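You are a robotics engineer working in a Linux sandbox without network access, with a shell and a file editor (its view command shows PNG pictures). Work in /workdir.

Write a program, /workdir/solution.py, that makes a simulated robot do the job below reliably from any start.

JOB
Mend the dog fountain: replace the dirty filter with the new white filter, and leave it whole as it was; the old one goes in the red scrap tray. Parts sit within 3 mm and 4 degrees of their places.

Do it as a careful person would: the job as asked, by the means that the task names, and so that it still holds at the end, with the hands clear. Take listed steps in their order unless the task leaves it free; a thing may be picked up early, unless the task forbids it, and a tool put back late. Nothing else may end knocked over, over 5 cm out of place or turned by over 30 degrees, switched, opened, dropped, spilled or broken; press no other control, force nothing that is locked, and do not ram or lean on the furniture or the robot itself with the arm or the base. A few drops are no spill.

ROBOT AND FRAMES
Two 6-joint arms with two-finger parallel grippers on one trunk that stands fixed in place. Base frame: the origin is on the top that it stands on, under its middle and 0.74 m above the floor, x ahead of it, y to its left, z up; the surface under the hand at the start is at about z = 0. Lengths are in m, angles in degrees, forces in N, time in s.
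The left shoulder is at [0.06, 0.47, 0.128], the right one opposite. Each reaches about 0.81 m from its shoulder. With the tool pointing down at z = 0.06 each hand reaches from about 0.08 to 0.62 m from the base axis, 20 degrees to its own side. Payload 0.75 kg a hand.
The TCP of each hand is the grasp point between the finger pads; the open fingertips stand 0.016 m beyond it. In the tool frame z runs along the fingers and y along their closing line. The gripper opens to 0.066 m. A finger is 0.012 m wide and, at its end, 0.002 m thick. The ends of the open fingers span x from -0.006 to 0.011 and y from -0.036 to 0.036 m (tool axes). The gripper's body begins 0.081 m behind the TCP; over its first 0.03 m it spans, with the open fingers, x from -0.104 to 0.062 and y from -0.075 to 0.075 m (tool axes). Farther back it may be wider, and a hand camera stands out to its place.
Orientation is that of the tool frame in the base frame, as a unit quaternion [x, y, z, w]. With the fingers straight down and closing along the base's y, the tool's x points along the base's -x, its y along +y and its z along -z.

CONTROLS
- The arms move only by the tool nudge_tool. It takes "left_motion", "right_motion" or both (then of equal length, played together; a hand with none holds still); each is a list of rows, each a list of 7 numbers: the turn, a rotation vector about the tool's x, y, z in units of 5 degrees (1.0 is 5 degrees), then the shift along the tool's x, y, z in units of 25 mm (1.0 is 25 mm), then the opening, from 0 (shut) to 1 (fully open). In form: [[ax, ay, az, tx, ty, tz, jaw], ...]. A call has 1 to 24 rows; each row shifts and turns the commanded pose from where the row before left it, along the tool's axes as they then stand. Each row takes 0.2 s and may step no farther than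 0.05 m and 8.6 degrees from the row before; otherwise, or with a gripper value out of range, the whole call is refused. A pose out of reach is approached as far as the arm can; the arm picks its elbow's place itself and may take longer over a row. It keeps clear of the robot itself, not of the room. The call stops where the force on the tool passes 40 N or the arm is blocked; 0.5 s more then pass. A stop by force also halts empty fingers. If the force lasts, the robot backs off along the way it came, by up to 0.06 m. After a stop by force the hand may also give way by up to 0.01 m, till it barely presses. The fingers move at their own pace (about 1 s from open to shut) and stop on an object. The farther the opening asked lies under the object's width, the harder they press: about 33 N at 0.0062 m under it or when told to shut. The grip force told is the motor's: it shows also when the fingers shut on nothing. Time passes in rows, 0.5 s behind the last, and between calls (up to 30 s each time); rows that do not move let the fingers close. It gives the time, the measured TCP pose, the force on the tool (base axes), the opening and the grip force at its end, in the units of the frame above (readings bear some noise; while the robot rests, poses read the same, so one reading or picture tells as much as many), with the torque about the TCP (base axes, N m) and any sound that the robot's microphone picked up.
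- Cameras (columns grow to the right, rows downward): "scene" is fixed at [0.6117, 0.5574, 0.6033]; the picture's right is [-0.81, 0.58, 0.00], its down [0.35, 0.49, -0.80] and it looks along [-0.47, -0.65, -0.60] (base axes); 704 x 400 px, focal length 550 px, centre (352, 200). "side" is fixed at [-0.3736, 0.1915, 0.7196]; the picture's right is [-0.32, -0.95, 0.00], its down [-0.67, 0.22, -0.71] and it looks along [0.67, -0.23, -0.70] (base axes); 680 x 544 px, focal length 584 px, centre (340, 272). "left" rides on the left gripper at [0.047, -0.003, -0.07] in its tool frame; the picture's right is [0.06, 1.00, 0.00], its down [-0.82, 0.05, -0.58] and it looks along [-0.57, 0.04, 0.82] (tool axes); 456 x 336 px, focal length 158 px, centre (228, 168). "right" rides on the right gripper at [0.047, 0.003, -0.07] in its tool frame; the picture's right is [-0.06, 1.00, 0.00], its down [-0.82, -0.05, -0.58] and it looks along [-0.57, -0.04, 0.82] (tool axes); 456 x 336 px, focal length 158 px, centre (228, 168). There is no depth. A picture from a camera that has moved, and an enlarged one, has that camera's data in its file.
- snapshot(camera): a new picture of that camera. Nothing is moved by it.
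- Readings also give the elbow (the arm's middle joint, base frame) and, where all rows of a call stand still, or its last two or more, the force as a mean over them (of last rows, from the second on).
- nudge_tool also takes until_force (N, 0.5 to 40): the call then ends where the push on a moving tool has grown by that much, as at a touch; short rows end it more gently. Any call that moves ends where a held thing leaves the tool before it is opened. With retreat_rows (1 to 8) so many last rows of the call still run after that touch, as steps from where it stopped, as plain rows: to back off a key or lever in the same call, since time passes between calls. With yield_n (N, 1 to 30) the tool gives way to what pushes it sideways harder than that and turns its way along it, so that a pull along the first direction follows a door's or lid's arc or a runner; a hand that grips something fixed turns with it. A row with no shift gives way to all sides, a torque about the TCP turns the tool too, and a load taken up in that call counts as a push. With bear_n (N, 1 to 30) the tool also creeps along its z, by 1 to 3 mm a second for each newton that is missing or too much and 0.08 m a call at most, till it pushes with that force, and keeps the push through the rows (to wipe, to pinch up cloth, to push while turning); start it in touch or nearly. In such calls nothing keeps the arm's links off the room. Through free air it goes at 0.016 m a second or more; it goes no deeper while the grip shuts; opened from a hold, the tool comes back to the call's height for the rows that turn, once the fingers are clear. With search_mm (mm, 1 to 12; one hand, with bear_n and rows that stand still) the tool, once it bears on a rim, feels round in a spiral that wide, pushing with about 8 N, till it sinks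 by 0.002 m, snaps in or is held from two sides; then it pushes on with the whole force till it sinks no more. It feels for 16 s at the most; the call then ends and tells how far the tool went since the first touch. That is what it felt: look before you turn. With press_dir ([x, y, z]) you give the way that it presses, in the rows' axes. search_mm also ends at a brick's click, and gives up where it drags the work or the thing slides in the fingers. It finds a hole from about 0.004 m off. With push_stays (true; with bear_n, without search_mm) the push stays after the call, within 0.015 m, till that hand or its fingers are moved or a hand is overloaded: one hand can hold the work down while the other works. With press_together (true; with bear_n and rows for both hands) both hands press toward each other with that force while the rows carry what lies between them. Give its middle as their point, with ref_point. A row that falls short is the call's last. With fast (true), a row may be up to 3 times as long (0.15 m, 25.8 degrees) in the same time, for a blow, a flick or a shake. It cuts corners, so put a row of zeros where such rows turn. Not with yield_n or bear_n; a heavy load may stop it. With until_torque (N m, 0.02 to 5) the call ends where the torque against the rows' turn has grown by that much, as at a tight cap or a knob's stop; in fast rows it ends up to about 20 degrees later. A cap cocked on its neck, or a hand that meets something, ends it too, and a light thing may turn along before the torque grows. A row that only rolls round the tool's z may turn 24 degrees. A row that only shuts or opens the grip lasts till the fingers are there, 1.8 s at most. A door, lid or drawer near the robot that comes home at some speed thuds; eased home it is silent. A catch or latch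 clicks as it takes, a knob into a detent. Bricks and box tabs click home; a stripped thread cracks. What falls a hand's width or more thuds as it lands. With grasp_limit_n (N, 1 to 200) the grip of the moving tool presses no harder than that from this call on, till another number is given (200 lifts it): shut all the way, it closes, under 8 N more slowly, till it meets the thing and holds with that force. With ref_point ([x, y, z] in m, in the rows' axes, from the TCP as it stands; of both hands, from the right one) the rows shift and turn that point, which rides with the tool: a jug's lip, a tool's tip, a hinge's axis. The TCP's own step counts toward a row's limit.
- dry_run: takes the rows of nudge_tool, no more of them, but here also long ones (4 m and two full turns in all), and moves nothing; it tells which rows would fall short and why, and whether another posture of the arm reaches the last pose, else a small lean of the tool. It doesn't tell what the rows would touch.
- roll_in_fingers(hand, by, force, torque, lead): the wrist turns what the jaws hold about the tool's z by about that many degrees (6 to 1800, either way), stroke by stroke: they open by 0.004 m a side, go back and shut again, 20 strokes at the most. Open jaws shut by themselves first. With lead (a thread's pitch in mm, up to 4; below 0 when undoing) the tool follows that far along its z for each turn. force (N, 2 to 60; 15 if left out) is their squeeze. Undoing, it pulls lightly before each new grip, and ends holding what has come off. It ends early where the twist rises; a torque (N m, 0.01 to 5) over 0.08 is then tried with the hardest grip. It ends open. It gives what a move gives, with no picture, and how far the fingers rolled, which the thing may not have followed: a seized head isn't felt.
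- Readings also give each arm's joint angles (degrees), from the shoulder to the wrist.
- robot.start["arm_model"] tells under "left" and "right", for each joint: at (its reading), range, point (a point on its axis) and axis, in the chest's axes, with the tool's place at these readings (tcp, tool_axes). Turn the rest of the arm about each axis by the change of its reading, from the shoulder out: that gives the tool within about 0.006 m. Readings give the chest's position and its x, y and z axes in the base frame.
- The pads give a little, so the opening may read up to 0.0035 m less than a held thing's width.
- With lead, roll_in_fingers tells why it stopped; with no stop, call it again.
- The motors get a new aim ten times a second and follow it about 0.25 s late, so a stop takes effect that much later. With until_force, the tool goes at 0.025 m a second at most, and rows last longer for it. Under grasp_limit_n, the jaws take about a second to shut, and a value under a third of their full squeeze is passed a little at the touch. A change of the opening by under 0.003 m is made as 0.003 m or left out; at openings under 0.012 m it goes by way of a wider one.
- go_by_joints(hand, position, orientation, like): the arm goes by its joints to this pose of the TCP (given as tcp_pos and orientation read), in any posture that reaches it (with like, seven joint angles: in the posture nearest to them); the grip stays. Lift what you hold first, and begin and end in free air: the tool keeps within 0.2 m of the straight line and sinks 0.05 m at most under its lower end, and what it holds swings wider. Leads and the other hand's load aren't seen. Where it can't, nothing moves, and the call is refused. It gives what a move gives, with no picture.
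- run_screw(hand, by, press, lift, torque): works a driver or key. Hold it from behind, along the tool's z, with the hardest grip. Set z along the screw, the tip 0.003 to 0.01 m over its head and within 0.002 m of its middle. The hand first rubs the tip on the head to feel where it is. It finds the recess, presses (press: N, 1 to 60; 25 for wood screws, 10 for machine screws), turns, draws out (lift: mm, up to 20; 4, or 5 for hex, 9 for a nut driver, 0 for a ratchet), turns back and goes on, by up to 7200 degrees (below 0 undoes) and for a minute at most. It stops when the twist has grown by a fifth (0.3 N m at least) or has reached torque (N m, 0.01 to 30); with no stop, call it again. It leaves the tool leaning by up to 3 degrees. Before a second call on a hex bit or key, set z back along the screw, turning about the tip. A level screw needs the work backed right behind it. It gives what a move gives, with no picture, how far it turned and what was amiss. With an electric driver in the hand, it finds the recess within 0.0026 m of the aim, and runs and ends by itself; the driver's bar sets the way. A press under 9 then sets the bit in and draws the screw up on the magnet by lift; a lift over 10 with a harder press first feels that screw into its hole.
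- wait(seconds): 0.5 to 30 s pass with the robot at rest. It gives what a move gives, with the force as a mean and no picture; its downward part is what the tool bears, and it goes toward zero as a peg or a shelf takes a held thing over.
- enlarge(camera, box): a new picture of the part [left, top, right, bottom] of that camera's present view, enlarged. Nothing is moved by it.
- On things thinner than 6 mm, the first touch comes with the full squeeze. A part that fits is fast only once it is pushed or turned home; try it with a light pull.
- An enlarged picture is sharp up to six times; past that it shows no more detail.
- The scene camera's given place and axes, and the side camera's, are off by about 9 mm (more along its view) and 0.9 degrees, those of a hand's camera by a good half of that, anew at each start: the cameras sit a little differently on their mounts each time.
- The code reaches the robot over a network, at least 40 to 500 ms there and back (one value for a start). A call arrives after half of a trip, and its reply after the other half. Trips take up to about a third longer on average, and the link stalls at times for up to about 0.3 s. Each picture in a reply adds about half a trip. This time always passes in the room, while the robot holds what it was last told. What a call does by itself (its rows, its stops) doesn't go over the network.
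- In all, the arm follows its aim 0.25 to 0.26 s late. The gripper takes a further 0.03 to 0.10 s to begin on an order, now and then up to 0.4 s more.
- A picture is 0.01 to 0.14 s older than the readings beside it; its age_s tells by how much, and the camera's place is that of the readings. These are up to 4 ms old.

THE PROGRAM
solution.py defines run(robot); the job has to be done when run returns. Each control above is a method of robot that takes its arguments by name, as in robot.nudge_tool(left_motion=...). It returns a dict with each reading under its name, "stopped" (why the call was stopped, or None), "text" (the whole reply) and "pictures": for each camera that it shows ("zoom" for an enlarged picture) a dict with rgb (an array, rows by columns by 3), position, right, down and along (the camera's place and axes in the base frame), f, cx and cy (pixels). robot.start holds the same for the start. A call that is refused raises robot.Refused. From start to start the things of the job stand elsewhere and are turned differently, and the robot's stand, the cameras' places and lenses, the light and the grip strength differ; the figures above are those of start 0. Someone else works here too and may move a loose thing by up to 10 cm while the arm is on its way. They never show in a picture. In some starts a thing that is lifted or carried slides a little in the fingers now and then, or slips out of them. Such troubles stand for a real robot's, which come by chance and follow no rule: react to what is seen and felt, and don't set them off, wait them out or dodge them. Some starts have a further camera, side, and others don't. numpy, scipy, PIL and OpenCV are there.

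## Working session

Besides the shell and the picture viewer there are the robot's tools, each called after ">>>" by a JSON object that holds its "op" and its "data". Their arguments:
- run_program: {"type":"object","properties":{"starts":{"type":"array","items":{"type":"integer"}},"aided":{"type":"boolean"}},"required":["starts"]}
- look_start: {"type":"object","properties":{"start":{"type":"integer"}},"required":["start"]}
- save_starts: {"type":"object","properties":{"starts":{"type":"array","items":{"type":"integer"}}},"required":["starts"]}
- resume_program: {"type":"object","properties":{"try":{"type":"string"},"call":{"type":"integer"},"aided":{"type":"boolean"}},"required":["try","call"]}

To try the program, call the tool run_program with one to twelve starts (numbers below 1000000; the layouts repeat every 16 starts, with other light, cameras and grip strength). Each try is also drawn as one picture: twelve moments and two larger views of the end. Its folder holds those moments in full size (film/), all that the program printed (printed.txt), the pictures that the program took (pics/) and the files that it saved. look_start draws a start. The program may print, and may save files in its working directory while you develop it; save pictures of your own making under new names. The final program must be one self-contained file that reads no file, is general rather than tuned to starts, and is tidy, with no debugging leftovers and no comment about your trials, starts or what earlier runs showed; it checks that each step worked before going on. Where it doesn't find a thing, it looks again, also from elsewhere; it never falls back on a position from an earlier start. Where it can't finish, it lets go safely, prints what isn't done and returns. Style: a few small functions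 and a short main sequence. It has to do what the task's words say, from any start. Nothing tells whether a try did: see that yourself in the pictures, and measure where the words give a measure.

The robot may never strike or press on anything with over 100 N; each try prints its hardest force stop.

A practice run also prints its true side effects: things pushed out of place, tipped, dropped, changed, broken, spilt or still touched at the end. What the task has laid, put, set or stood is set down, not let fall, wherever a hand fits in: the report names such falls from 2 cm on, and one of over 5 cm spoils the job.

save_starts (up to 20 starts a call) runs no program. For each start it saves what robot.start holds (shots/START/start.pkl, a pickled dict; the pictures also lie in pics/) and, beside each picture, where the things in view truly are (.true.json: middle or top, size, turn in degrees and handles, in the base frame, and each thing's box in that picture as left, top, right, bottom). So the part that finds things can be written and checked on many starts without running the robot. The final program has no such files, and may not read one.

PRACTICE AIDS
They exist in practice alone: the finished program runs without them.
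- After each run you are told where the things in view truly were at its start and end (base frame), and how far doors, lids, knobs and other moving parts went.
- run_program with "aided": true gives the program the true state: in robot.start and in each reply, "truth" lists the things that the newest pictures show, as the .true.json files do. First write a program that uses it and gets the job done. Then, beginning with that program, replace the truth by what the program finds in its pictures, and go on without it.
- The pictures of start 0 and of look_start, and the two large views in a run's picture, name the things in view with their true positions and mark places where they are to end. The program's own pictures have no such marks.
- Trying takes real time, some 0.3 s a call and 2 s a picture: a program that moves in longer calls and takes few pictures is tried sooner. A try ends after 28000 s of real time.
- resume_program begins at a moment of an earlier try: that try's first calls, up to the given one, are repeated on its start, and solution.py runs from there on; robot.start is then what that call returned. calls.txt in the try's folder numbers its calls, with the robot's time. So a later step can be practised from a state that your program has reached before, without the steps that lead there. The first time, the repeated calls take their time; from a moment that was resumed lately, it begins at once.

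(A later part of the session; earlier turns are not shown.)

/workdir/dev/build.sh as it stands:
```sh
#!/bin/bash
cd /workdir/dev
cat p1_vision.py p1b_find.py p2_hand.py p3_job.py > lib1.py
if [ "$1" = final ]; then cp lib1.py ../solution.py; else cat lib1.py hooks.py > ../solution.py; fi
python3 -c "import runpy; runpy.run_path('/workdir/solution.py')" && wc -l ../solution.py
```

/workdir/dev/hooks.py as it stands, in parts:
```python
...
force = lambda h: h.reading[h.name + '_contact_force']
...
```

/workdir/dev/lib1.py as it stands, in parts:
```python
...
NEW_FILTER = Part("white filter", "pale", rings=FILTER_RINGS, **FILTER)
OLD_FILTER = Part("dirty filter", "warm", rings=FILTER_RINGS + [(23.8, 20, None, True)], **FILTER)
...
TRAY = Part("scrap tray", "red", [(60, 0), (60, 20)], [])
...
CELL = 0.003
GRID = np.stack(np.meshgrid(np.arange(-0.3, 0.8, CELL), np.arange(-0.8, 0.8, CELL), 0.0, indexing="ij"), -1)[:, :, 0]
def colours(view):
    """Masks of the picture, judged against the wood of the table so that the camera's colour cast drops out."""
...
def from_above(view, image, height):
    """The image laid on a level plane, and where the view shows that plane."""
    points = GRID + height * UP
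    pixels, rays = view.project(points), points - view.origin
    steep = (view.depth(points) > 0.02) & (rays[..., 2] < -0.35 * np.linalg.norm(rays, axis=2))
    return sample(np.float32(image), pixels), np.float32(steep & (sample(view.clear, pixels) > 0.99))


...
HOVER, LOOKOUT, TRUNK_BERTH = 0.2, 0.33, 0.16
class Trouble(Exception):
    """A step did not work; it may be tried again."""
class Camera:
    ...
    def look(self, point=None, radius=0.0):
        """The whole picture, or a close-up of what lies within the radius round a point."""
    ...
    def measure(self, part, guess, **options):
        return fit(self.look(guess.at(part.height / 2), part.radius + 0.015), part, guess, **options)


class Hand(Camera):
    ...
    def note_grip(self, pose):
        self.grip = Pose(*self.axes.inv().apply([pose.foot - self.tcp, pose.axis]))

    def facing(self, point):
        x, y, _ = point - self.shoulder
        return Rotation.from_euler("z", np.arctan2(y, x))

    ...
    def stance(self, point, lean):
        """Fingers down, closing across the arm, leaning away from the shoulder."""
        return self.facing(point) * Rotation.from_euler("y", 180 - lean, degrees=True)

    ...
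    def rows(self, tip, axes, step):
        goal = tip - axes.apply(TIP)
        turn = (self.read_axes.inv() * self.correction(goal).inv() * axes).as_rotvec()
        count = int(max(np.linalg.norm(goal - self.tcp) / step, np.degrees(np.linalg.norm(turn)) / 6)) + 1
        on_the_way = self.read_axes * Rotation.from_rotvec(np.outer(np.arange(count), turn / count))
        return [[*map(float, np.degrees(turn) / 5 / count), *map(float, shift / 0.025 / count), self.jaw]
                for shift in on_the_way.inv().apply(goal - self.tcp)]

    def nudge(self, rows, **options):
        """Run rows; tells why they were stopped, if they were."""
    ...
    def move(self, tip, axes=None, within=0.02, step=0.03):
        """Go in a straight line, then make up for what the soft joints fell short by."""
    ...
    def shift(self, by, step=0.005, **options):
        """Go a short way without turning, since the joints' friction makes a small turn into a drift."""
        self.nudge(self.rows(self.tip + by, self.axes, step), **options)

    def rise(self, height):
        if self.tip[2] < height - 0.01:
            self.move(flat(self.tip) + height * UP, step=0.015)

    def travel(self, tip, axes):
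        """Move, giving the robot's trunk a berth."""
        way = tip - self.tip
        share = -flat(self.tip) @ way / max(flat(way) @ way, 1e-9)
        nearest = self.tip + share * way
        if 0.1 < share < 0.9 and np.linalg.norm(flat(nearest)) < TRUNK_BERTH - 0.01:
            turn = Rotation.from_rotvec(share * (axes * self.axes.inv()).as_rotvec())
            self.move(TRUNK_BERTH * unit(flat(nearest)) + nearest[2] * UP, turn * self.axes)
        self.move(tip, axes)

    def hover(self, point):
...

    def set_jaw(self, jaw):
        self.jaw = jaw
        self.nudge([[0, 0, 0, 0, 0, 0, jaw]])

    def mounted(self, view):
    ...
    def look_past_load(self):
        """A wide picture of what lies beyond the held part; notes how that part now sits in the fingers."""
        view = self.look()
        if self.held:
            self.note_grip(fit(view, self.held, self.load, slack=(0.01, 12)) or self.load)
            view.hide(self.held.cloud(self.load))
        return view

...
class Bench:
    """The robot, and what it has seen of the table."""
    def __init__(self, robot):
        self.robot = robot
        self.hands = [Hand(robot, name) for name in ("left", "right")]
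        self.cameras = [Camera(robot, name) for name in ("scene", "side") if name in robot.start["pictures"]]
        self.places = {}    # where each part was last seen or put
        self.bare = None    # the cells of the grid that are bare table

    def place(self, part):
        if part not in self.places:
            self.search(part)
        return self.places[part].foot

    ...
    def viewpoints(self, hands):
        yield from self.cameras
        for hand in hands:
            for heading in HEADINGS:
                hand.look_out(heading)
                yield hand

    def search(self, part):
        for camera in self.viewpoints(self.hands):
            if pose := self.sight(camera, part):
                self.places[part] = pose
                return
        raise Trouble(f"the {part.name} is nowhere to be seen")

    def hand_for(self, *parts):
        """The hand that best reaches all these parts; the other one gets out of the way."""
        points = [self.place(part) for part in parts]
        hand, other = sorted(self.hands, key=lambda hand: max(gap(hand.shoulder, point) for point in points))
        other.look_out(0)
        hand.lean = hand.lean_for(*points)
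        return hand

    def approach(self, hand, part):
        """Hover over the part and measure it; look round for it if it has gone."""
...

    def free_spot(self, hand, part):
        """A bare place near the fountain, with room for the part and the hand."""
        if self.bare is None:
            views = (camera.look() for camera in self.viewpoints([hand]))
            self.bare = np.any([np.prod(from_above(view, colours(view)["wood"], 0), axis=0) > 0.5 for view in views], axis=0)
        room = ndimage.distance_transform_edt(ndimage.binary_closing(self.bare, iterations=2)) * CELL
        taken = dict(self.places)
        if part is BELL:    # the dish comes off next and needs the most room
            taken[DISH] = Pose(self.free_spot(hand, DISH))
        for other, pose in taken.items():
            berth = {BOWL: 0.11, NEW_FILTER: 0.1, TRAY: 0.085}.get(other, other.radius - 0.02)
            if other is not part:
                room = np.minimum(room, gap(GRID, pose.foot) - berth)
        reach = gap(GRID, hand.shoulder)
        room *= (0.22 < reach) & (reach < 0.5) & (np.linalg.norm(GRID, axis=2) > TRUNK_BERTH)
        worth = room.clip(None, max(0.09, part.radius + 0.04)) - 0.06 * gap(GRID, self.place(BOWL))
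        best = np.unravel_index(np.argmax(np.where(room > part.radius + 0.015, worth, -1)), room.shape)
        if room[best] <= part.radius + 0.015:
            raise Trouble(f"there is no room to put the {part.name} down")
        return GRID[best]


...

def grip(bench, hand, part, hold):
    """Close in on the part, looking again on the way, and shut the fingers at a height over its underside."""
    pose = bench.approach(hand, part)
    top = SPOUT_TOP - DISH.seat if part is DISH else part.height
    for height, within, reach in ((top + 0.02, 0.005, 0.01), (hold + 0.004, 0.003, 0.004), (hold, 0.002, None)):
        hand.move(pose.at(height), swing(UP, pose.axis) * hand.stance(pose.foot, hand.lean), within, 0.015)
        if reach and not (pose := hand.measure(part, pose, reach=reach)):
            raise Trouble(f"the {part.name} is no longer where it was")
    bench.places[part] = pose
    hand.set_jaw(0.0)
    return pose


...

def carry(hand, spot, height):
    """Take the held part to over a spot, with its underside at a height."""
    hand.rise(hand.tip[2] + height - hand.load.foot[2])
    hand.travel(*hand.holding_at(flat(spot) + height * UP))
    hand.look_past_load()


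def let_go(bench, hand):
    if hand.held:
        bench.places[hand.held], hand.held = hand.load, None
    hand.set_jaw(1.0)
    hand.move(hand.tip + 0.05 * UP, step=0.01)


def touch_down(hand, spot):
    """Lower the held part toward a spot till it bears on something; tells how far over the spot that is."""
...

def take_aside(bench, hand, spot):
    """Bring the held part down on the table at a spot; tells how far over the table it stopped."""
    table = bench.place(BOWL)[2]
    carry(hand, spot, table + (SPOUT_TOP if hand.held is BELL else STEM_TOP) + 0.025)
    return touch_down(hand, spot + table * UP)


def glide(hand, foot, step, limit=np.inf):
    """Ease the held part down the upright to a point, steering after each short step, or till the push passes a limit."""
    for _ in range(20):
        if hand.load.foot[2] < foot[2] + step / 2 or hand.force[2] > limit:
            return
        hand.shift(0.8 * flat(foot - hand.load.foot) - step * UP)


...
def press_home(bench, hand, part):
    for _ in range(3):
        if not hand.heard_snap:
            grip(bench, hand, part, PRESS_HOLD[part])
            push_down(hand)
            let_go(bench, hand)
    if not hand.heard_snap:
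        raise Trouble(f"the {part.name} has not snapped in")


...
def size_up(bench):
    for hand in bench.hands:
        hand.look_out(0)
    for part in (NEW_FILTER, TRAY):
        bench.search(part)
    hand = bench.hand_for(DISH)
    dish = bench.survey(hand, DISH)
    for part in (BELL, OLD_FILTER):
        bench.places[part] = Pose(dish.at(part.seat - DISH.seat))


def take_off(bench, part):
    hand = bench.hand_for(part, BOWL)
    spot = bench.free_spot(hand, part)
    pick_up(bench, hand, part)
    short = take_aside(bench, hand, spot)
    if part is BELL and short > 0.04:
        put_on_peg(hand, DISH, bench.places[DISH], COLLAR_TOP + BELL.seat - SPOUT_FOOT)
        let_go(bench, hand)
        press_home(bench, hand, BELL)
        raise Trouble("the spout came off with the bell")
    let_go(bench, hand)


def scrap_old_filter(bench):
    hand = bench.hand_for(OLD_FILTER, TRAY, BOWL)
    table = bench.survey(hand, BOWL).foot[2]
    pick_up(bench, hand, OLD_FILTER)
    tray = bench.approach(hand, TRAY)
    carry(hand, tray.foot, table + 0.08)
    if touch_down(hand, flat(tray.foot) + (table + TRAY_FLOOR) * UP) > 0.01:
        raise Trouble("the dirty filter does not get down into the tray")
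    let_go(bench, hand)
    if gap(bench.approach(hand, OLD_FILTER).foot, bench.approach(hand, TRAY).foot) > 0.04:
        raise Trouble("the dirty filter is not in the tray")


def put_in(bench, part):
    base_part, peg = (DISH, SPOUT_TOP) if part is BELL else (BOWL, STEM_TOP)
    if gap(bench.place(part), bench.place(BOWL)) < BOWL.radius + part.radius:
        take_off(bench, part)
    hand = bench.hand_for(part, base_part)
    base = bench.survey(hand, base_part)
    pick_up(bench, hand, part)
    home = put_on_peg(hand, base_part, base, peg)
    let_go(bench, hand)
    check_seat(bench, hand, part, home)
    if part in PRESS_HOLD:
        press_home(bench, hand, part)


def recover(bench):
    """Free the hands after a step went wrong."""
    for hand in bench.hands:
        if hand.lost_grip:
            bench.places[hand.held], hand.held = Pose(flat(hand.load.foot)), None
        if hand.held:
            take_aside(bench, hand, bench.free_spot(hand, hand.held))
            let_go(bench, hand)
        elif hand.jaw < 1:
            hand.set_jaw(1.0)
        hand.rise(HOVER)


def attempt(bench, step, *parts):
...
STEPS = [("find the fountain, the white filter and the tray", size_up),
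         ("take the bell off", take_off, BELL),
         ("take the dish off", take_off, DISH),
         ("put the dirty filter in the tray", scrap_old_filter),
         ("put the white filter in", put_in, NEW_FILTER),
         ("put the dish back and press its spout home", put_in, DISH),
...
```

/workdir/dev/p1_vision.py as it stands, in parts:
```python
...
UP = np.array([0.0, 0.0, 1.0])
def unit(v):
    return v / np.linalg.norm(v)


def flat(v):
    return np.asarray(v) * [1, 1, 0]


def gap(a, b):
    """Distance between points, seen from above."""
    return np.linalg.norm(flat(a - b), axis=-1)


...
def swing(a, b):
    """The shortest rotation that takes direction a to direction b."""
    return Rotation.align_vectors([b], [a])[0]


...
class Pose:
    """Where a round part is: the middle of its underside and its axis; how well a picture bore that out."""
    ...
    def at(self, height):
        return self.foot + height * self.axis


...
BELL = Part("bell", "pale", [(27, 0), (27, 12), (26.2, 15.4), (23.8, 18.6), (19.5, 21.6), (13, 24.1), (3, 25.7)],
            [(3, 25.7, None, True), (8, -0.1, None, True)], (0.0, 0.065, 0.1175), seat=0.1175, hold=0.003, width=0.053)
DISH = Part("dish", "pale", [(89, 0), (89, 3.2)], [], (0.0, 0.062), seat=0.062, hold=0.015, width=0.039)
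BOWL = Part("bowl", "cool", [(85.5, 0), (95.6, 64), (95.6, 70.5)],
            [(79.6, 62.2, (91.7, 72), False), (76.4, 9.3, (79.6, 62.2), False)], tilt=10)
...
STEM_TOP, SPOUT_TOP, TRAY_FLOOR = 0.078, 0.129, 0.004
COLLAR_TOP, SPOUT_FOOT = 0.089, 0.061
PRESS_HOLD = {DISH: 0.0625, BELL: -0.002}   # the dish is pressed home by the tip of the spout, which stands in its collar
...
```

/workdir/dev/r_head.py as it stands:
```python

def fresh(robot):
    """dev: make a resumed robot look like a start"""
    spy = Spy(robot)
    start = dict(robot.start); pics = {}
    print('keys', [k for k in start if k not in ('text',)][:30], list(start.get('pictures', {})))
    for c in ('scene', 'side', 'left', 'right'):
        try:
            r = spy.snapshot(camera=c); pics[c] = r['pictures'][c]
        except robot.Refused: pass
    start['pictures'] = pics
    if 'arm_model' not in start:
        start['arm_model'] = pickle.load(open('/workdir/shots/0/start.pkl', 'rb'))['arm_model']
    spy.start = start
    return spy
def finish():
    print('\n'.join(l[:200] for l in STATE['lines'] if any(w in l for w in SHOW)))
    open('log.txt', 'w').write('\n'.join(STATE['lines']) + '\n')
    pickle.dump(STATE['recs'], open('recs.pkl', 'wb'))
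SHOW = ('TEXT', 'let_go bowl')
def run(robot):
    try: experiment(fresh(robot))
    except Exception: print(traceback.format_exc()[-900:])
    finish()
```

```bash
cd /workdir/dev; cp p2_hand.py old/p2_hand_025.py; cp p3_job.py old/p3_job_025.py; python3 - <<'E'
import re
def sub(f, a, b):
    s=open(f).read(); assert s.count(a)==1, (f,a,s.count(a)); open(f,'w').write(s.replace(a,b))
sub('p2_hand.py','''            self.move(TRUNK_BERTH * unit(flat(nearest)) + nearest[2] * UP, turn * self.axes)
        self.move(tip, axes)
''','''            self.move(1.05 * TRUNK_BERTH * unit(flat(nearest)) + nearest[2] * UP, turn * self.axes)
        self.move(tip, axes)
''')
sub('p2_hand.py','''    def set_jaw(self, jaw):
        self.jaw = jaw
        self.nudge([[0, 0, 0, 0, 0, 0, jaw]])
''','''    def set_jaw(self, jaw, then=None, **options):
        """Open or shut the fingers, and with no pause go a further way slowly, if one is given."""
        self.jaw = jaw
        onward = [] if then is None else self.rows(self.tip + then, self.axes, 0.002)
        self.nudge([[0, 0, 0, 0, 0, 0, jaw]] + onward, **options)
''')
sub('p3_job.py','''        self.bare = None    # the cells of the grid that are bare table
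''','''        self.bare = None    # the cells of the grid that are bare table
        self.shunned = []   # spots at which putting a part down did not work
        self.spout_in_bell = False
''')
sub('p3_job.py','''        room *= (0.22 < reach) & (reach < 0.5) & (np.linalg.norm(GRID, axis=2) > TRUNK_BERTH)
        worth = room.clip(None, max(0.09, part.radius + 0.04)) - 0.06 * gap(GRID, self.place(BOWL))
''','''        clear_of_trunk = np.hypot(GRID[..., 0].clip(0), GRID[..., 1]) > TRUNK_BERTH
        room *= (0.22 < reach) & (reach < 0.5) & clear_of_trunk
        worth = room.clip(None, max(0.09, part.radius + 0.04)) - 0.06 * gap(GRID, self.place(BOWL))
        worth -= sum(0.05 * (gap(GRID, spot) < 0.08) for spot in self.shunned)
''')
sub('p3_job.py','''        if self.bare is None:
            views = (camera.look() for camera in self.viewpoints([hand]))
            self.bare = np.any([np.prod(from_above(view, colours(view)["wood"], 0), axis=0) > 0.5 for view in views], axis=0)
        room = ndimage.distance_transform_edt(ndimage.binary_closing(self.bare, iterations=2)) * CELL
        taken = dict(self.places)
''','''        room, taken = self.room, dict(self.places)
''')
sub('p3_job.py','''        room *= (0.22''','''        room = room * ((0.22''')
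sub('p3_job.py','''(reach < 0.5) & clear_of_trunk
''','''(reach < 0.5) & clear_of_trunk)
''')
sub('p3_job.py','''        self.bare = None    # the cells of the grid that are bare table
''','''        self.room = None    # how far the bare table stretches round each cell of the grid
''')
sub('p3_job.py','''    def free_spot(self, hand, part):
''','''    def map_table(self, hand):
        views = (camera.look() for camera in self.viewpoints([hand]))
        bare = np.any([np.prod(from_above(view, colours(view)["wood"], 0), axis=0) > 0.5 for view in views], axis=0)
        self.room = ndimage.distance_transform_edt(ndimage.binary_closing(bare, iterations=2)) * CELL

    def free_spot(self, hand, part):
''')
s=open('p3_job.py').read()
a=s.index('def grip('); b=s.index('def carry(')
s=s[:a]+'''def close_in(bench, hand, part, hold):
    """Bring the open fingers round the part to a height over its underside, looking again on the way."""
    pose = bench.approach(hand, part)
    top = SPOUT_TOP - DISH.seat if part is DISH else part.height
    for height, within, reach in ((top + 0.02, 0.005, 0.01), (hold + 0.004, 0.003, 0.004), (hold, 0.002, None)):
        hand.move(pose.at(height), swing(UP, pose.axis) * hand.stance(pose.foot, hand.lean), within, 0.015)
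        if reach and not (pose := hand.measure(part, pose, reach=reach)):
            raise Trouble(f"the {part.name} is no longer where it was")
    bench.places[part] = pose
    return pose


def pick_up(bench, hand, part):
    """Grip the part and draw it up at once, before its catch can take again, giving way so as not to drag the spout."""
    hand.note_grip(close_in(bench, hand, part, part.hold))
    lift = hand.facing(hand.tip).apply([0.002, 0, 0.035])
    hand.set_jaw(0.0, then=lift, yield_n=1)
    if abs(hand.opening - part.width) > 0.005:
        raise Trouble(f"the fingers did not get hold of the {part.name}")
    if hand.force[2] < -13:
        hand.shift(-lift)
        raise Trouble(f"the {part.name} does not come free")
    hand.held = part
    hand.look_past_load()


'''+s[b:]
a=s.index('def take_aside('); b=s.index('def glide(')
s=s[:a]+'''def set_aside(bench, hand):
    """Stand the held part on the table. A bell that bears early has brought the spout along, and stands on that."""
    spot, table = bench.free_spot(hand, hand.held), bench.place(BOWL)[2]
    bench.shunned.append(spot)
    carry(hand, spot, table + (SPOUT_TOP if hand.held is BELL else STEM_TOP) + 0.025)
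    short = touch_down(hand, spot + table * UP)
    if hand.held is BELL and abs(short - SPOUT_UNDER_BELL) < 0.01:
        bench.spout_in_bell = True
    elif short > 0.012:
        raise Trouble(f"something is in the way of the {hand.held.name}")
    bench.shunned.pop()
    let_go(bench, hand)


'''+s[b:]
a=s.index('def take_off('); b=s.index('def scrap_old_filter(')
s=s[:a]+'''def take_off(bench, part):
    hand = bench.hand_for(part, BOWL)
    pick_up(bench, hand, part)
    set_aside(bench, hand)


'''+s[b:]
open('p3_job.py','w').write(s)
sub('p3_job.py','''            grip(bench, hand, part, PRESS_HOLD[part])
''','''            close_in(bench, hand, part, PRESS_HOLD[part])
            hand.set_jaw(0.0)
''')
sub('p3_job.py','''        bench.places[part] = Pose(dish.at(part.seat - DISH.seat))
''','''        bench.places[part] = Pose(dish.at(part.seat - DISH.seat))
    bench.map_table(hand)
''')
sub('p3_job.py','''    base_part, peg = (DISH, SPOUT_TOP) if part is BELL else (BOWL, STEM_TOP)
''','''    base_part, peg = BOWL, STEM_TOP
    if part is BELL:
        base_part, peg = DISH, COLLAR_TOP + SPOUT_UNDER_BELL if bench.spout_in_bell else SPOUT_TOP
''')
sub('p3_job.py','''    if part in PRESS_HOLD:
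''','''    if part is BELL or part is DISH and not bench.spout_in_bell:
''')
sub('p3_job.py','''            take_aside(bench, hand, bench.free_spot(hand, hand.held))
            let_go(bench, hand)
''','''            set_aside(bench, hand)
''')
sub('p1_vision.py','COLLAR_TOP, SPOUT_FOOT = 0.089, 0.061','COLLAR_TOP, SPOUT_UNDER_BELL = 0.089, 0.056')
E
./build.sh; grep -n "take_aside\|SPOUT_FOOT\|grip(" lib1.py hooks.py
```

```text
967 ../solution.py
lib1.py:421:    def lost_grip(self):
lib1.py:437:    def note_grip(self, pose):
lib1.py:548:            self.note_grip(fit(view, self.held, self.load, slack=(0.01, 12)) or self.load)
lib1.py:700:    hand.note_grip(close_in(bench, hand, part, part.hold))
```

```bash
cd /workdir; grep -h '< touch_down' runs/02[1-5]*/log.txt | sed 's/.*array(\[//; s/\]).*//' | awk -F, '{print $3}' | sort -n | tr '\n' ' '; cd dev; cat > x1.py <<'E'
SHOW=('TEXT', 'let_go bowl', '< touch_down')
def experiment(robot):
    bench = Bench(robot)
    hand = bench.hands[1]; hand.jaw = 0.0; hand.held = BELL
    hand.grip = Pose(np.array([0.0025, 0, 0.0187]), -UP)
    hand.look_past_load()
    bench.places[DISH] = Pose(np.array([0.216, -0.1595, 0.0584])); bench.places[BOWL] = Pose(np.array([0.216, -0.1595, -0.0036]))
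    bench.places[OLD_FILTER] = Pose(np.array([0.216, -0.1595, 0.0364]))
    for part in (NEW_FILTER, TRAY): bench.search(part)
    hand.rise(0.26)
    bench.map_table(hand)
    set_aside(bench, hand); print('unit', bench.spout_in_bell)
    for _, *step in STEPS[2:]:
        if not attempt(bench, *step): break
    attempt(bench, withdraw)
E
sed -i "/print('keys'/d" r_head.py; cat lib1.py hooks.py r_head.py x1.py > ../solution.py
```

```text
 -3.   -1.8  -1.7  -1.3  -1.   -1.   -1.   -0.9  -0.9  -0.9  -0.8  -0.7  -0.7  -0.6  -0.5  -0.5  -0.4  -0.2  -0.2  -0.2  -0.1   0.    0.   0.    0.1   0.2   0.3  0.3  0.3   0.4   0.5   0.5  0.5   0.6   0.6   0.6   0.6   0.7   0.7   0.7  0.7  0.8  0.9   1.1  1.1   1.2  1.2   1.3   1.3   1.4   1.4  1.4  1.6  1.6  1.6  1.6   1.9  1.9   2.   2.   2.1  2.1   2.2   2.2  2.3   2.5   2.8  2.9  3.    3.1   3.2   3.3   5.8   6.9  60.3 
```

>>> {"op": "resume_program", "data": {"try": "023_start8", "call": 30, "aided": true}}

```text
start 8: the program ran to its end; ended at 294 s after 220 calls; force stops 0; side effects: none; picture: runs/045_start8/film.png
truly, at the start (base frame, m): dog fountain bowl middle [0.21, -0.153, 0.039], turned -74.0 degrees; white filter middle [0.362, -0.274, 0.018], turned -80.0 degrees; fountain drinking dish middle [0.21, -0.153, 0.075], turned -74.0 degrees; fountain spout middle [0.21, -0.153, 0.095], turned -74.0 degrees; fountain bell middle [0.21, -0.153, 0.13], turned -74.0 degrees; scrap tray top [0.481, -0.212, 0.004], turned -45.0 degrees; filter board middle [0.366, -0.307, 0.004], turned -42.0 degrees; red scrap tray middle [0.481, -0.212, 0.013], turned -45.0 degrees
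truly, at the end (base frame, m): dog fountain bowl middle [0.21, -0.153, 0.039], turned -74.0 degrees; white filter middle [0.211, -0.153, 0.05], turned -49.0 degrees; fountain drinking dish middle [0.21, -0.152, 0.075], turned -79.0 degrees; fountain spout middle [0.21, -0.153, 0.095], turned -72.0 degrees; fountain bell middle [0.21, -0.153, 0.13], turned -72.0 degrees; dirty filter middle [0.492, -0.201, 0.014], turned -105.0 degrees; scrap tray top [0.481, -0.212, 0.004], turned -45.0 degrees; filter board middle [0.366, -0.307, 0.004], turned -42.0 degrees
unit True
[20 49s] < touch_down (array([ 0.5,  0. , 62.2]), [0.7, 0.0, 0.8])
[22 52s] < let_go bowl=[210, -153, 39]/0 white=[362, -274, 18]/0 dish=[210, -153, 75]/0 spout=[279, -453, 34]/0 bell=[279, -453, 69]/0 tray=[481, -212, 13]/0
[38 79s] < touch_down (array([-2.4,  2. , -0.3]), [0.4, 0.0, -1.0])
[40 83s] < let_go bowl=[210, -153, 39]/0 white=[362, -274, 18]/0 dish=[-33, -216, 13]/0 spout=[279, -453, 34]/0 bell=[279, -453, 69]/0 tray=[481, -212, 13]/0 dirty=[210, -153, 50]/0
[69 123s] < touch_down (array([7.3, 3.9, 3. ]), [3.7, 2.7, 3.2])
[71 126s] < let_go bowl=[210, -153, 39]/0 white=[362, -274, 18]/0 dish=[-33, -216, 13]/0 spout=[279, -453, 34]/0 bell=[279, -453, 69]/0 tray=[481, -212, 13]/0 dirty=[492, -201, 14]/0
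[119 180s] < let_go bowl=[210, -153, 39]/0 white=[211, -153, 50]/0 dish=[-33, -216, 13]/0 spout=[279, -453, 34]/0 bell=[279, -453, 69]/0 tray=[481, -212, 13]/0 dirty=[492, -201, 14]/0
[156 223s] < let_go bowl=[210, -153, 39]/0 white=[211, -153, 50]/0 dish=[210, -152, 75]/0 spout=[279, -453, 34]/0 bell=[279, -453, 69]/0 tray=[481, -212, 13]/0 dirty=[492, -201, 14]/0
[196 268s] < let_go bowl=[210, -153, 39]/0 white=[211, -153, 50]/0 dish=[210, -152, 75]/0 spout=[210, -153, 96]/0 bell=[210, -153, 132]/0 tray=[481, -212, 13]/0 dirty=[492, -201, 14]/0
[215 286s] TEXT heard: snap
[218 290s] < let_go bowl=[210, -153, 39]/0 white=[211, -153, 50]/0 dish=[210, -152, 75]/0 spout=[210, -153, 95]/0 bell=[210, -153, 130]/0 tray=[481, -212, 13]/0 dirty=[492, -201, 14]/0
```

```bash
cd /workdir/dev; sed -i 's/abs(short - SPOUT_UNDER_BELL) < 0.01:/abs(short - SPOUT_UNDER_BELL) < 0.015:/' p3_job.py; ./build.sh
```

```text
967 ../solution.py
```

>>> {"op": "run_program", "data": {"starts": [26,27,33,34,35,36,37,38,39,40], "aided": true}}

```text
start 26: the program ran to its end; ended at 281 s after 266 calls; force stops 0; side effects: none; picture: runs/046_start26/film.png
truly, at the start (base frame, m): dog fountain bowl middle [0.184, -0.079, 0.039], turned 77.0 degrees; white filter middle [0.222, 0.131, 0.015], turned -171.0 degrees; fountain drinking dish middle [0.184, -0.079, 0.075], turned 77.0 degrees; fountain bell middle [0.184, -0.079, 0.13], turned 77.0 degrees; scrap tray top [0.014, 0.206, 0.004], turned 85.0 degrees; filter board middle [0.155, 0.19, 0.004], turned 90.0 degrees; red scrap tray middle [0.014, 0.206, 0.013], turned 85.0 degrees
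truly, at the end (base frame, m): dog fountain bowl middle [0.184, -0.08, 0.039], turned 78.0 degrees; white filter middle [0.185, -0.081, 0.05], turned 177.0 degrees; fountain drinking dish middle [0.184, -0.08, 0.075], turned 74.0 degrees; fountain bell middle [0.184, -0.08, 0.13], turned 81.0 degrees; dirty filter middle [0.011, 0.204, 0.014], turned 56.0 degrees; scrap tray top [0.014, 0.206, 0.004], turned 85.0 degrees; orange t-shirt middle [0.38, -0.561, 0.011], its own corners (two of the hem, then the upper outer ends) [[0.26, -0.585, 0.013], [0.262, -0.52, 0.009], [0.348, -0.491, 0.009], [0.347, -0.634, 0.011]], the middle of its top edge [0.255, -0.564, 0.008], 27% lying open
sounds: ['pop', 'pop', 'snap', 'snap']

start 27: the program ran to its end; ended at 292 s after 253 calls; force stops 0; side effects: none; picture: runs/046_start27/film.png
truly, at the start (base frame, m): dog fountain bowl middle [0.14, -0.114, 0.039], turned -61.0 degrees; white filter middle [0.239, -0.261, 0.017], turned -147.0 degrees; fountain drinking dish middle [0.14, -0.114, 0.075], turned -61.0 degrees; fountain spout middle [0.14, -0.114, 0.095], turned -61.0 degrees; fountain bell middle [0.14, -0.114, 0.13], turned -61.0 degrees; scrap tray top [0.418, -0.129, 0.004], turned -31.0 degrees; filter board middle [0.308, -0.244, 0.004], turned -45.0 degrees; dog fountain leaflet middle [0.276, 0.164, 0.133], turned -45.0 degrees
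truly, at the end (base frame, m): dog fountain bowl middle [0.14, -0.114, 0.039], turned -61.0 degrees; white filter middle [0.14, -0.114, 0.05], turned -118.0 degrees; fountain drinking dish middle [0.139, -0.114, 0.075], turned -64.0 degrees; fountain spout middle [0.14, -0.114, 0.095], turned -63.0 degrees; fountain bell middle [0.14, -0.114, 0.13], turned -58.0 degrees; dirty filter middle [0.426, -0.118, 0.014], turned -94.0 degrees; scrap tray top [0.418, -0.129, 0.004], turned -31.0 degrees; filter board middle [0.308, -0.244, 0.004], turned -45.0 degrees; dog fountain leaflet middle [0.276, 0.164, 0.133], turned -45.0 degrees
sounds: ['pop', 'pop', 'snap', 'snap']

start 33: the program ran to its end; ended at 415 s after 266 calls; force stops 0; side effects: none; picture: runs/046_start33/film.png
truly, at the start (base frame, m): dog fountain bowl middle [0.175, -0.066, 0.039], turned 90.0 degrees; white filter middle [0.179, 0.208, 0.018], turned 152.0 degrees; fountain drinking dish middle [0.175, -0.066, 0.075], turned 90.0 degrees; fountain spout middle [0.175, -0.066, 0.095], turned 90.0 degrees; fountain bell middle [0.175, -0.066, 0.13], turned 90.0 degrees; scrap tray top [0.01, 0.187, 0.004], turned 87.0 degrees; filter board middle [0.159, 0.185, 0.004], turned 69.0 degrees; red scrap tray middle [0.01, 0.187, 0.013], turned 87.0 degrees
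truly, at the end (base frame, m): dog fountain bowl middle [0.175, -0.067, 0.039], turned 90.0 degrees; white filter middle [0.176, -0.068, 0.05], turned 143.0 degrees; fountain drinking dish middle [0.176, -0.067, 0.075], turned 90.0 degrees; fountain spout middle [0.175, -0.067, 0.095], turned 87.0 degrees; fountain bell middle [0.175, -0.067, 0.13], turned 87.0 degrees; dirty filter middle [0.009, 0.183, 0.014], turned 67.0 degrees; scrap tray top [0.01, 0.187, 0.004], turned 87.0 degrees; orange t-shirt middle [0.38, -0.561, 0.011], its own corners (two of the hem, then the upper outer ends) [[0.26, -0.585, 0.013], [0.262, -0.52, 0.009], [0.348, -0.491, 0.009], [0.347, -0.634, 0.011]], the middle of its top edge [0.255, -0.564, 0.008], 27% lying open
sounds: ['pop', 'pop', 'snap', 'snap']

start 34: the program ran to its end; ended at 993 s after 731 calls; force stops 0; side effects: none; picture: runs/046_start34/film.png
truly, at the start (base frame, m): dog fountain bowl middle [0.273, -0.113, 0.039], turned -61.0 degrees; white filter middle [0.334, -0.356, 0.017], turned -50.0 degrees; fountain drinking dish middle [0.273, -0.113, 0.075], turned -61.0 degrees; fountain spout middle [0.273, -0.113, 0.095], turned -61.0 degrees; fountain bell middle [0.273, -0.113, 0.13], turned -61.0 degrees; scrap tray top [0.479, -0.222, 0.004], turned -49.0 degrees; filter board middle [0.378, -0.315, 0.004], turned -45.0 degrees; red scrap tray middle [0.479, -0.222, 0.013], turned -49.0 degrees
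truly, at the end (base frame, m): dog fountain bowl middle [0.272, -0.113, 0.039], turned -61.0 degrees; white filter middle [0.274, -0.113, 0.05], turned -18.0 degrees; fountain drinking dish middle [0.065, -0.244, 0.013], turned -27.0 degrees; fountain spout middle [0.185, -0.174, 0.013], turned -170.0 degrees; fountain bell middle [0.517, -0.393, 0.013], turned -111.0 degrees; dirty filter middle [0.476, -0.225, 0.014], turned -89.0 degrees; scrap tray top [0.479, -0.222, 0.004], turned -49.0 degrees; filter board middle [0.378, -0.315, 0.004], turned -45.0 degrees
[143 209s] bowl=[272, -113, 39]/0 white=[274, -113, 50]/0 dish=[40, -185, 13]/0 spout=[39, -188, 135]/0 bell=[517, -393, 13]/0 tray=[479, -222, 13]/0 dirty=[476, -225, 14]/0
Trouble: the dish slipped out of the fingers.
[240 331s] bowl=[272, -113, 39]/0 white=[274, -113, 50]/0 dish=[272, -113, 75]/0 spout=[185, -174, 13]/90 bell=[517, -393, 13]/0 tray=[479, -222, 13]/0 dirty=[476, -225, 14]/0
Trouble: the dish has not snapped in.
[353 479s] bowl=[272, -113, 39]/0 white=[274, -113, 50]/0 dish=[273, -113, 75]/0 spout=[185, -174, 13]/90 bell=[517, -393, 13]/0 tray=[479, -222, 13]/0 dirty=[476, -225, 14]/0
Trouble: the dish has not snapped in.
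[465 628s] bowl=[272, -113, 39]/0 white=[274, -113, 50]/0 dish=[273, -114, 75]/0 spout=[185, -174, 13]/90 bell=[517, -393, 13]/0 tray=[479, -222, 13]/0 dirty=[476, -225, 14]/0
Trouble: the dish has not snapped in.
[579 778s] bowl=[272, -113, 39]/0 white=[274, -113, 50]/0 dish=[272, -115, 75]/0 spout=[185, -174, 13]/90 bell=[517, -393, 13]/0 tray=[479, -222, 13]/0 dirty=[476, -225, 14]/0
Trouble: the dish has not snapped in.
[613 834s] STOPPED stopped in row 5 (right hand): the held thing left the tool; the commanded pose is now the measured one
[613 834s] bowl=[272, -113, 39]/0 white=[274, -113, 50]/0 dish=[41, -198, 13]/0 spout=[185, -174, 13]/90 bell=[517, -393, 13]/0 tray=[479, -222, 13]/0 dirty=[476, -225, 14]/0
Trouble: the dish slipped out of the fingers.
[713 959s] bowl=[272, -113, 39]/0 white=[274, -113, 50]/0 dish=[272, -114, 75]/0 spout=[185, -174, 13]/90 bell=[517, -393, 13]/0 tray=[479, -222, 13]/0 dirty=[476, -225, 14]/0
Trouble: the dish has not snapped in.
[728 984s] STOPPED stopped in row 19 (right hand): the held thing left the tool; the commanded pose is now the measured one
[728 984s] bowl=[272, -113, 39]/0 white=[274, -113, 50]/0 dish=[72, -245, 13]/0 spout=[185, -174, 13]/90 bell=[517, -393, 13]/0 tray=[479, -222, 13]/0 dirty=[476, -225, 14]/0
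Trouble: the dish slipped out of the fingers.
Not done: put the dish back and press its spout home; press the bell back on
sounds: ['pop', 'pop']

start 35: the program ran to its end; ended at 162 s after 123 calls; force stops 0; side effects: none; picture: runs/046_start35/film.png
truly, at the start (base frame, m): dog fountain bowl middle [0.218, -0.053, 0.039], turned 64.0 degrees; white filter middle [0.137, 0.161, 0.018], turned 113.0 degrees; fountain drinking dish middle [0.218, -0.053, 0.075], turned 64.0 degrees; fountain spout middle [0.218, -0.053, 0.095], turned 64.0 degrees; fountain bell middle [0.218, -0.053, 0.13], turned 64.0 degrees; scrap tray top [0.013, 0.205, 0.004], turned 84.0 degrees; filter board middle [0.156, 0.194, 0.004], turned 96.0 degrees; red scrap tray middle [0.013, 0.205, 0.013], turned 84.0 degrees
truly, at the end (base frame, m): dog fountain bowl middle [0.218, -0.053, 0.039], turned 64.0 degrees; white filter middle [0.137, 0.161, 0.018], turned 113.0 degrees; fountain drinking dish middle [0.218, -0.053, 0.075], turned 64.0 degrees; fountain spout middle [0.218, -0.053, 0.095], turned 64.0 degrees; fountain bell middle [0.218, -0.053, 0.13], turned 65.0 degrees; scrap tray top [0.013, 0.205, 0.004], turned 84.0 degrees; orange t-shirt middle [0.38, -0.561, 0.011], its own corners (two of the hem, then the upper outer ends) [[0.26, -0.585, 0.013], [0.262, -0.52, 0.009], [0.348, -0.491, 0.009], [0.347, -0.634, 0.011]], the middle of its top edge [0.255, -0.564, 0.008], 27% lying open
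[31 39s] bowl=[218, -53, 39]/0 white=[137, 161, 18]/0 dish=[218, -53, 75]/0 spout=[218, -53, 95]/0 bell=[218, -53, 130]/0 tray=[13, 205, 13]/0
Trouble: the fingers did not get hold of the bell.
[43 55s] bowl=[218, -53, 39]/0 white=[137, 161, 18]/0 dish=[218, -53, 75]/0 spout=[218, -53, 95]/0 bell=[218, -53, 130]/0 tray=[13, 205, 13]/0
Trouble: the fingers did not get hold of the bell.
[56 71s] bowl=[218, -53, 39]/0 white=[137, 161, 18]/0 dish=[218, -53, 75]/0 spout=[218, -53, 95]/0 bell=[218, -53, 130]/0 tray=[13, 205, 13]/0
Trouble: the fingers did not get hold of the bell.
[68 87s] bowl=[218, -53, 39]/0 white=[137, 161, 18]/0 dish=[218, -53, 75]/0 spout=[218, -53, 95]/0 bell=[218, -53, 130]/0 tray=[13, 205, 13]/0
Trouble: the fingers did not get hold of the bell.
[81 104s] bowl=[218, -53, 39]/0 white=[137, 161, 18]/0 dish=[218, -53, 75]/0 spout=[218, -53, 95]/0 bell=[218, -53, 130]/0 tray=[13, 205, 13]/0
Trouble: the fingers did not get hold of the bell.
[94 121s] bowl=[218, -53, 39]/0 white=[137, 161, 18]/0 dish=[218, -53, 75]/0 spout=[218, -53, 95]/0 bell=[218, -53, 130]/0 tray=[13, 205, 13]/0
Trouble: the fingers did not get hold of the bell.
[107 138s] bowl=[218, -53, 39]/0 white=[137, 161, 18]/0 dish=[218, -53, 75]/0 spout=[218, -53, 95]/0 bell=[218, -53, 130]/0 tray=[13, 205, 13]/0
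Trouble: the fingers did not get hold of the bell.
[120 155s] bowl=[218, -53, 39]/0 white=[137, 161, 18]/0 dish=[218, -53, 75]/0 spout=[218, -53, 95]/0 bell=[218, -53, 130]/0 tray=[13, 205, 13]/0
Trouble: the fingers did not get hold of the bell.
Not done: take the bell off; take the dish off; put the dirty filter in the tray; put the white filter in; put the dish back and press its spout home; press the bell back on
sounds: []

start 36: the program ran to its end; ended at 301 s after 259 calls; force stops 0; side effects: none; picture: runs/046_start36/film.png
truly, at the start (base frame, m): dog fountain bowl middle [0.182, -0.162, 0.039], turned -1.0 degrees; white filter middle [0.373, -0.334, 0.018], turned 175.0 degrees; fountain drinking dish middle [0.182, -0.162, 0.075], turned -1.0 degrees; fountain spout middle [0.182, -0.162, 0.095], turned -1.0 degrees; fountain bell middle [0.182, -0.162, 0.13], turned -1.0 degrees; scrap tray top [0.461, -0.194, 0.004], turned -49.0 degrees; filter board middle [0.363, -0.302, 0.004], turned -41.0 degrees; red scrap tray middle [0.461, -0.194, 0.013], turned -49.0 degrees
truly, at the end (base frame, m): dog fountain bowl middle [0.182, -0.163, 0.039], turned -1.0 degrees; white filter middle [0.182, -0.162, 0.05], turned -139.0 degrees; fountain drinking dish middle [0.182, -0.163, 0.075], turned -1.0 degrees; fountain spout middle [0.182, -0.163, 0.095], turned -2.0 degrees; fountain bell middle [0.182, -0.163, 0.13], turned 27.0 degrees; dirty filter middle [0.462, -0.198, 0.014], turned -37.0 degrees; scrap tray top [0.461, -0.194, 0.004], turned -49.0 degrees; filter board middle [0.362, -0.302, 0.004], turned -41.0 degrees
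[193 227s] bowl=[182, -163, 39]/0 white=[182, -162, 50]/0 dish=[182, -163, 75]/0 spout=[182, -163, 95]/0 bell=[230, -531, 13]/0 tray=[461, -194, 13]/0 dirty=[462, -198, 14]/0
Trouble: the bell is no longer where it was.
sounds: ['pop', 'pop', 'snap', 'snap']

start 37: the program ran to its end; ended at 475 s after 402 calls; force stops 0; side effects: none; picture: runs/046_start37/film.png
truly, at the start (base frame, m): dog fountain bowl middle [0.194, -0.089, 0.039], turned 120.0 degrees; white filter middle [0.147, 0.155, 0.018], turned -143.0 degrees; fountain drinking dish middle [0.194, -0.089, 0.075], turned 120.0 degrees; fountain spout middle [0.194, -0.089, 0.095], turned 120.0 degrees; fountain bell middle [0.194, -0.089, 0.13], turned 120.0 degrees; scrap tray top [0.019, 0.17, 0.004], turned 92.0 degrees; filter board middle [0.155, 0.19, 0.004], turned 90.0 degrees; red scrap tray middle [0.019, 0.17, 0.013], turned 92.0 degrees
truly, at the end (base frame, m): dog fountain bowl middle [0.194, -0.089, 0.039], turned 120.0 degrees; white filter middle [0.193, -0.09, 0.05], turned -145.0 degrees; fountain drinking dish middle [0.193, -0.089, 0.075], turned 120.0 degrees; fountain spout middle [0.194, -0.089, 0.095], turned 120.0 degrees; fountain bell middle [0.194, -0.089, 0.13], turned 118.0 degrees; dirty filter middle [0.006, 0.162, 0.014], turned 93.0 degrees; scrap tray top [0.019, 0.17, 0.004], turned 92.0 degrees; orange t-shirt middle [0.38, -0.561, 0.011], its own corners (two of the hem, then the upper outer ends) [[0.26, -0.585, 0.013], [0.262, -0.52, 0.009], [0.348, -0.491, 0.009], [0.347, -0.634, 0.011]], the middle of its top edge [0.255, -0.564, 0.008], 27% lying open
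[103 147s] bowl=[194, -89, 39]/0 white=[154, 193, 18]/0 dish=[337, -278, 13]/0 spout=[337, -278, 34]/0 bell=[389, -127, 13]/0 tray=[19, 170, 13]/0 dirty=[6, 162, 14]/0
Trouble: the white filter is no longer where it was.
sounds: ['pop', 'pop', 'snap', 'snap']

start 38: the program ran to its end; ended at 352 s after 245 calls; force stops 0; side effects: none; picture: runs/046_start38/film.png
truly, at the start (base frame, m): dog fountain bowl middle [0.189, -0.042, 0.039], turned 81.0 degrees; white filter middle [0.126, 0.213, 0.018], turned 17.0 degrees; fountain drinking dish middle [0.189, -0.042, 0.075], turned 81.0 degrees; fountain spout middle [0.189, -0.042, 0.095], turned 81.0 degrees; fountain bell middle [0.189, -0.042, 0.13], turned 81.0 degrees; scrap tray top [0.013, 0.189, 0.004], turned 94.0 degrees; filter board middle [0.155, 0.19, 0.004], turned 90.0 degrees; red scrap tray middle [0.013, 0.189, 0.013], turned 94.0 degrees
truly, at the end (base frame, m): dog fountain bowl middle [0.189, -0.042, 0.039], turned 81.0 degrees; white filter middle [0.189, -0.043, 0.05], turned 15.0 degrees; fountain drinking dish middle [0.188, -0.042, 0.075], turned 79.0 degrees; fountain spout middle [0.189, -0.042, 0.095], turned 82.0 degrees; fountain bell middle [0.189, -0.042, 0.13], turned 85.0 degrees; dirty filter middle [0.017, 0.175, 0.014], turned 61.0 degrees; scrap tray top [0.013, 0.189, 0.004], turned 94.0 degrees; orange t-shirt middle [0.38, -0.561, 0.011], its own corners (two of the hem, then the upper outer ends) [[0.26, -0.585, 0.013], [0.262, -0.52, 0.009], [0.348, -0.491, 0.009], [0.347, -0.634, 0.011]], the middle of its top edge [0.255, -0.564, 0.008], 27% lying open
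sounds: ['pop', 'pop', 'snap', 'snap']

start 39: the program ran to its end; ended at 292 s after 276 calls; force stops 0; side effects: none; picture: runs/046_start39/film.png
truly, at the start (base frame, m): dog fountain bowl middle [0.172, -0.044, 0.039], turned 96.0 degrees; white filter middle [0.179, 0.227, 0.017], turned 50.0 degrees; fountain drinking dish middle [0.172, -0.044, 0.075], turned 96.0 degrees; fountain spout middle [0.172, -0.044, 0.095], turned 96.0 degrees; fountain bell middle [0.172, -0.044, 0.13], turned 96.0 degrees; scrap tray top [0.014, 0.18, 0.004], turned 92.0 degrees; filter board middle [0.153, 0.164, 0.004], turned 94.0 degrees; red scrap tray middle [0.014, 0.18, 0.013], turned 92.0 degrees
truly, at the end (base frame, m): dog fountain bowl middle [0.17, -0.047, 0.039], turned 98.0 degrees; white filter middle [0.171, -0.048, 0.05], turned 17.0 degrees; fountain drinking dish middle [0.17, -0.047, 0.075], turned 99.0 degrees; fountain spout middle [0.17, -0.047, 0.095], turned 95.0 degrees; fountain bell middle [0.17, -0.047, 0.13], turned 91.0 degrees; dirty filter middle [0.021, 0.17, 0.014], turned 79.0 degrees; scrap tray top [0.014, 0.18, 0.004], turned 92.0 degrees; orange t-shirt middle [0.38, -0.561, 0.011], its own corners (two of the hem, then the upper outer ends) [[0.26, -0.585, 0.013], [0.262, -0.52, 0.009], [0.348, -0.491, 0.009], [0.347, -0.634, 0.011]], the middle of its top edge [0.255, -0.564, 0.008], 27% lying open
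[100 121s] bowl=[171, -45, 39]/0 white=[211, 280, 10]/0 dish=[243, -272, 13]/0 spout=[244, -271, 34]/0 bell=[17, -172, 13]/0 tray=[14, 180, 13]/0 dirty=[21, 170, 14]/0
Trouble: the white filter is no longer where it was.
sounds: ['pop', 'pop', 'snap', 'snap']

start 40: the program ran to its end; ended at 318 s after 276 calls; force stops 0; side effects: none; picture: runs/046_start40/film.png
truly, at the start (base frame, m): dog fountain bowl middle [0.21, -0.153, 0.039], turned -74.0 degrees; white filter middle [0.362, -0.274, 0.018], turned -80.0 degrees; fountain drinking dish middle [0.21, -0.153, 0.075], turned -74.0 degrees; fountain spout middle [0.21, -0.153, 0.095], turned -74.0 degrees; fountain bell middle [0.21, -0.153, 0.13], turned -74.0 degrees; scrap tray top [0.481, -0.212, 0.004], turned -45.0 degrees; filter board middle [0.366, -0.307, 0.004], turned -42.0 degrees; red scrap tray middle [0.481, -0.212, 0.013], turned -45.0 degrees
truly, at the end (base frame, m): dog fountain bowl middle [0.209, -0.154, 0.039], turned -74.0 degrees; white filter middle [0.209, -0.154, 0.05], turned -48.0 degrees; fountain drinking dish middle [0.209, -0.154, 0.075], turned -79.0 degrees; fountain spout middle [0.209, -0.154, 0.095], turned -76.0 degrees; fountain bell middle [0.209, -0.154, 0.13], turned -71.0 degrees; dirty filter middle [0.487, -0.204, 0.014], turned -105.0 degrees; scrap tray top [0.481, -0.212, 0.004], turned -45.0 degrees; filter board middle [0.366, -0.307, 0.004], turned -42.0 degrees
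sounds: ['pop', 'pop', 'snap', 'snap']
```

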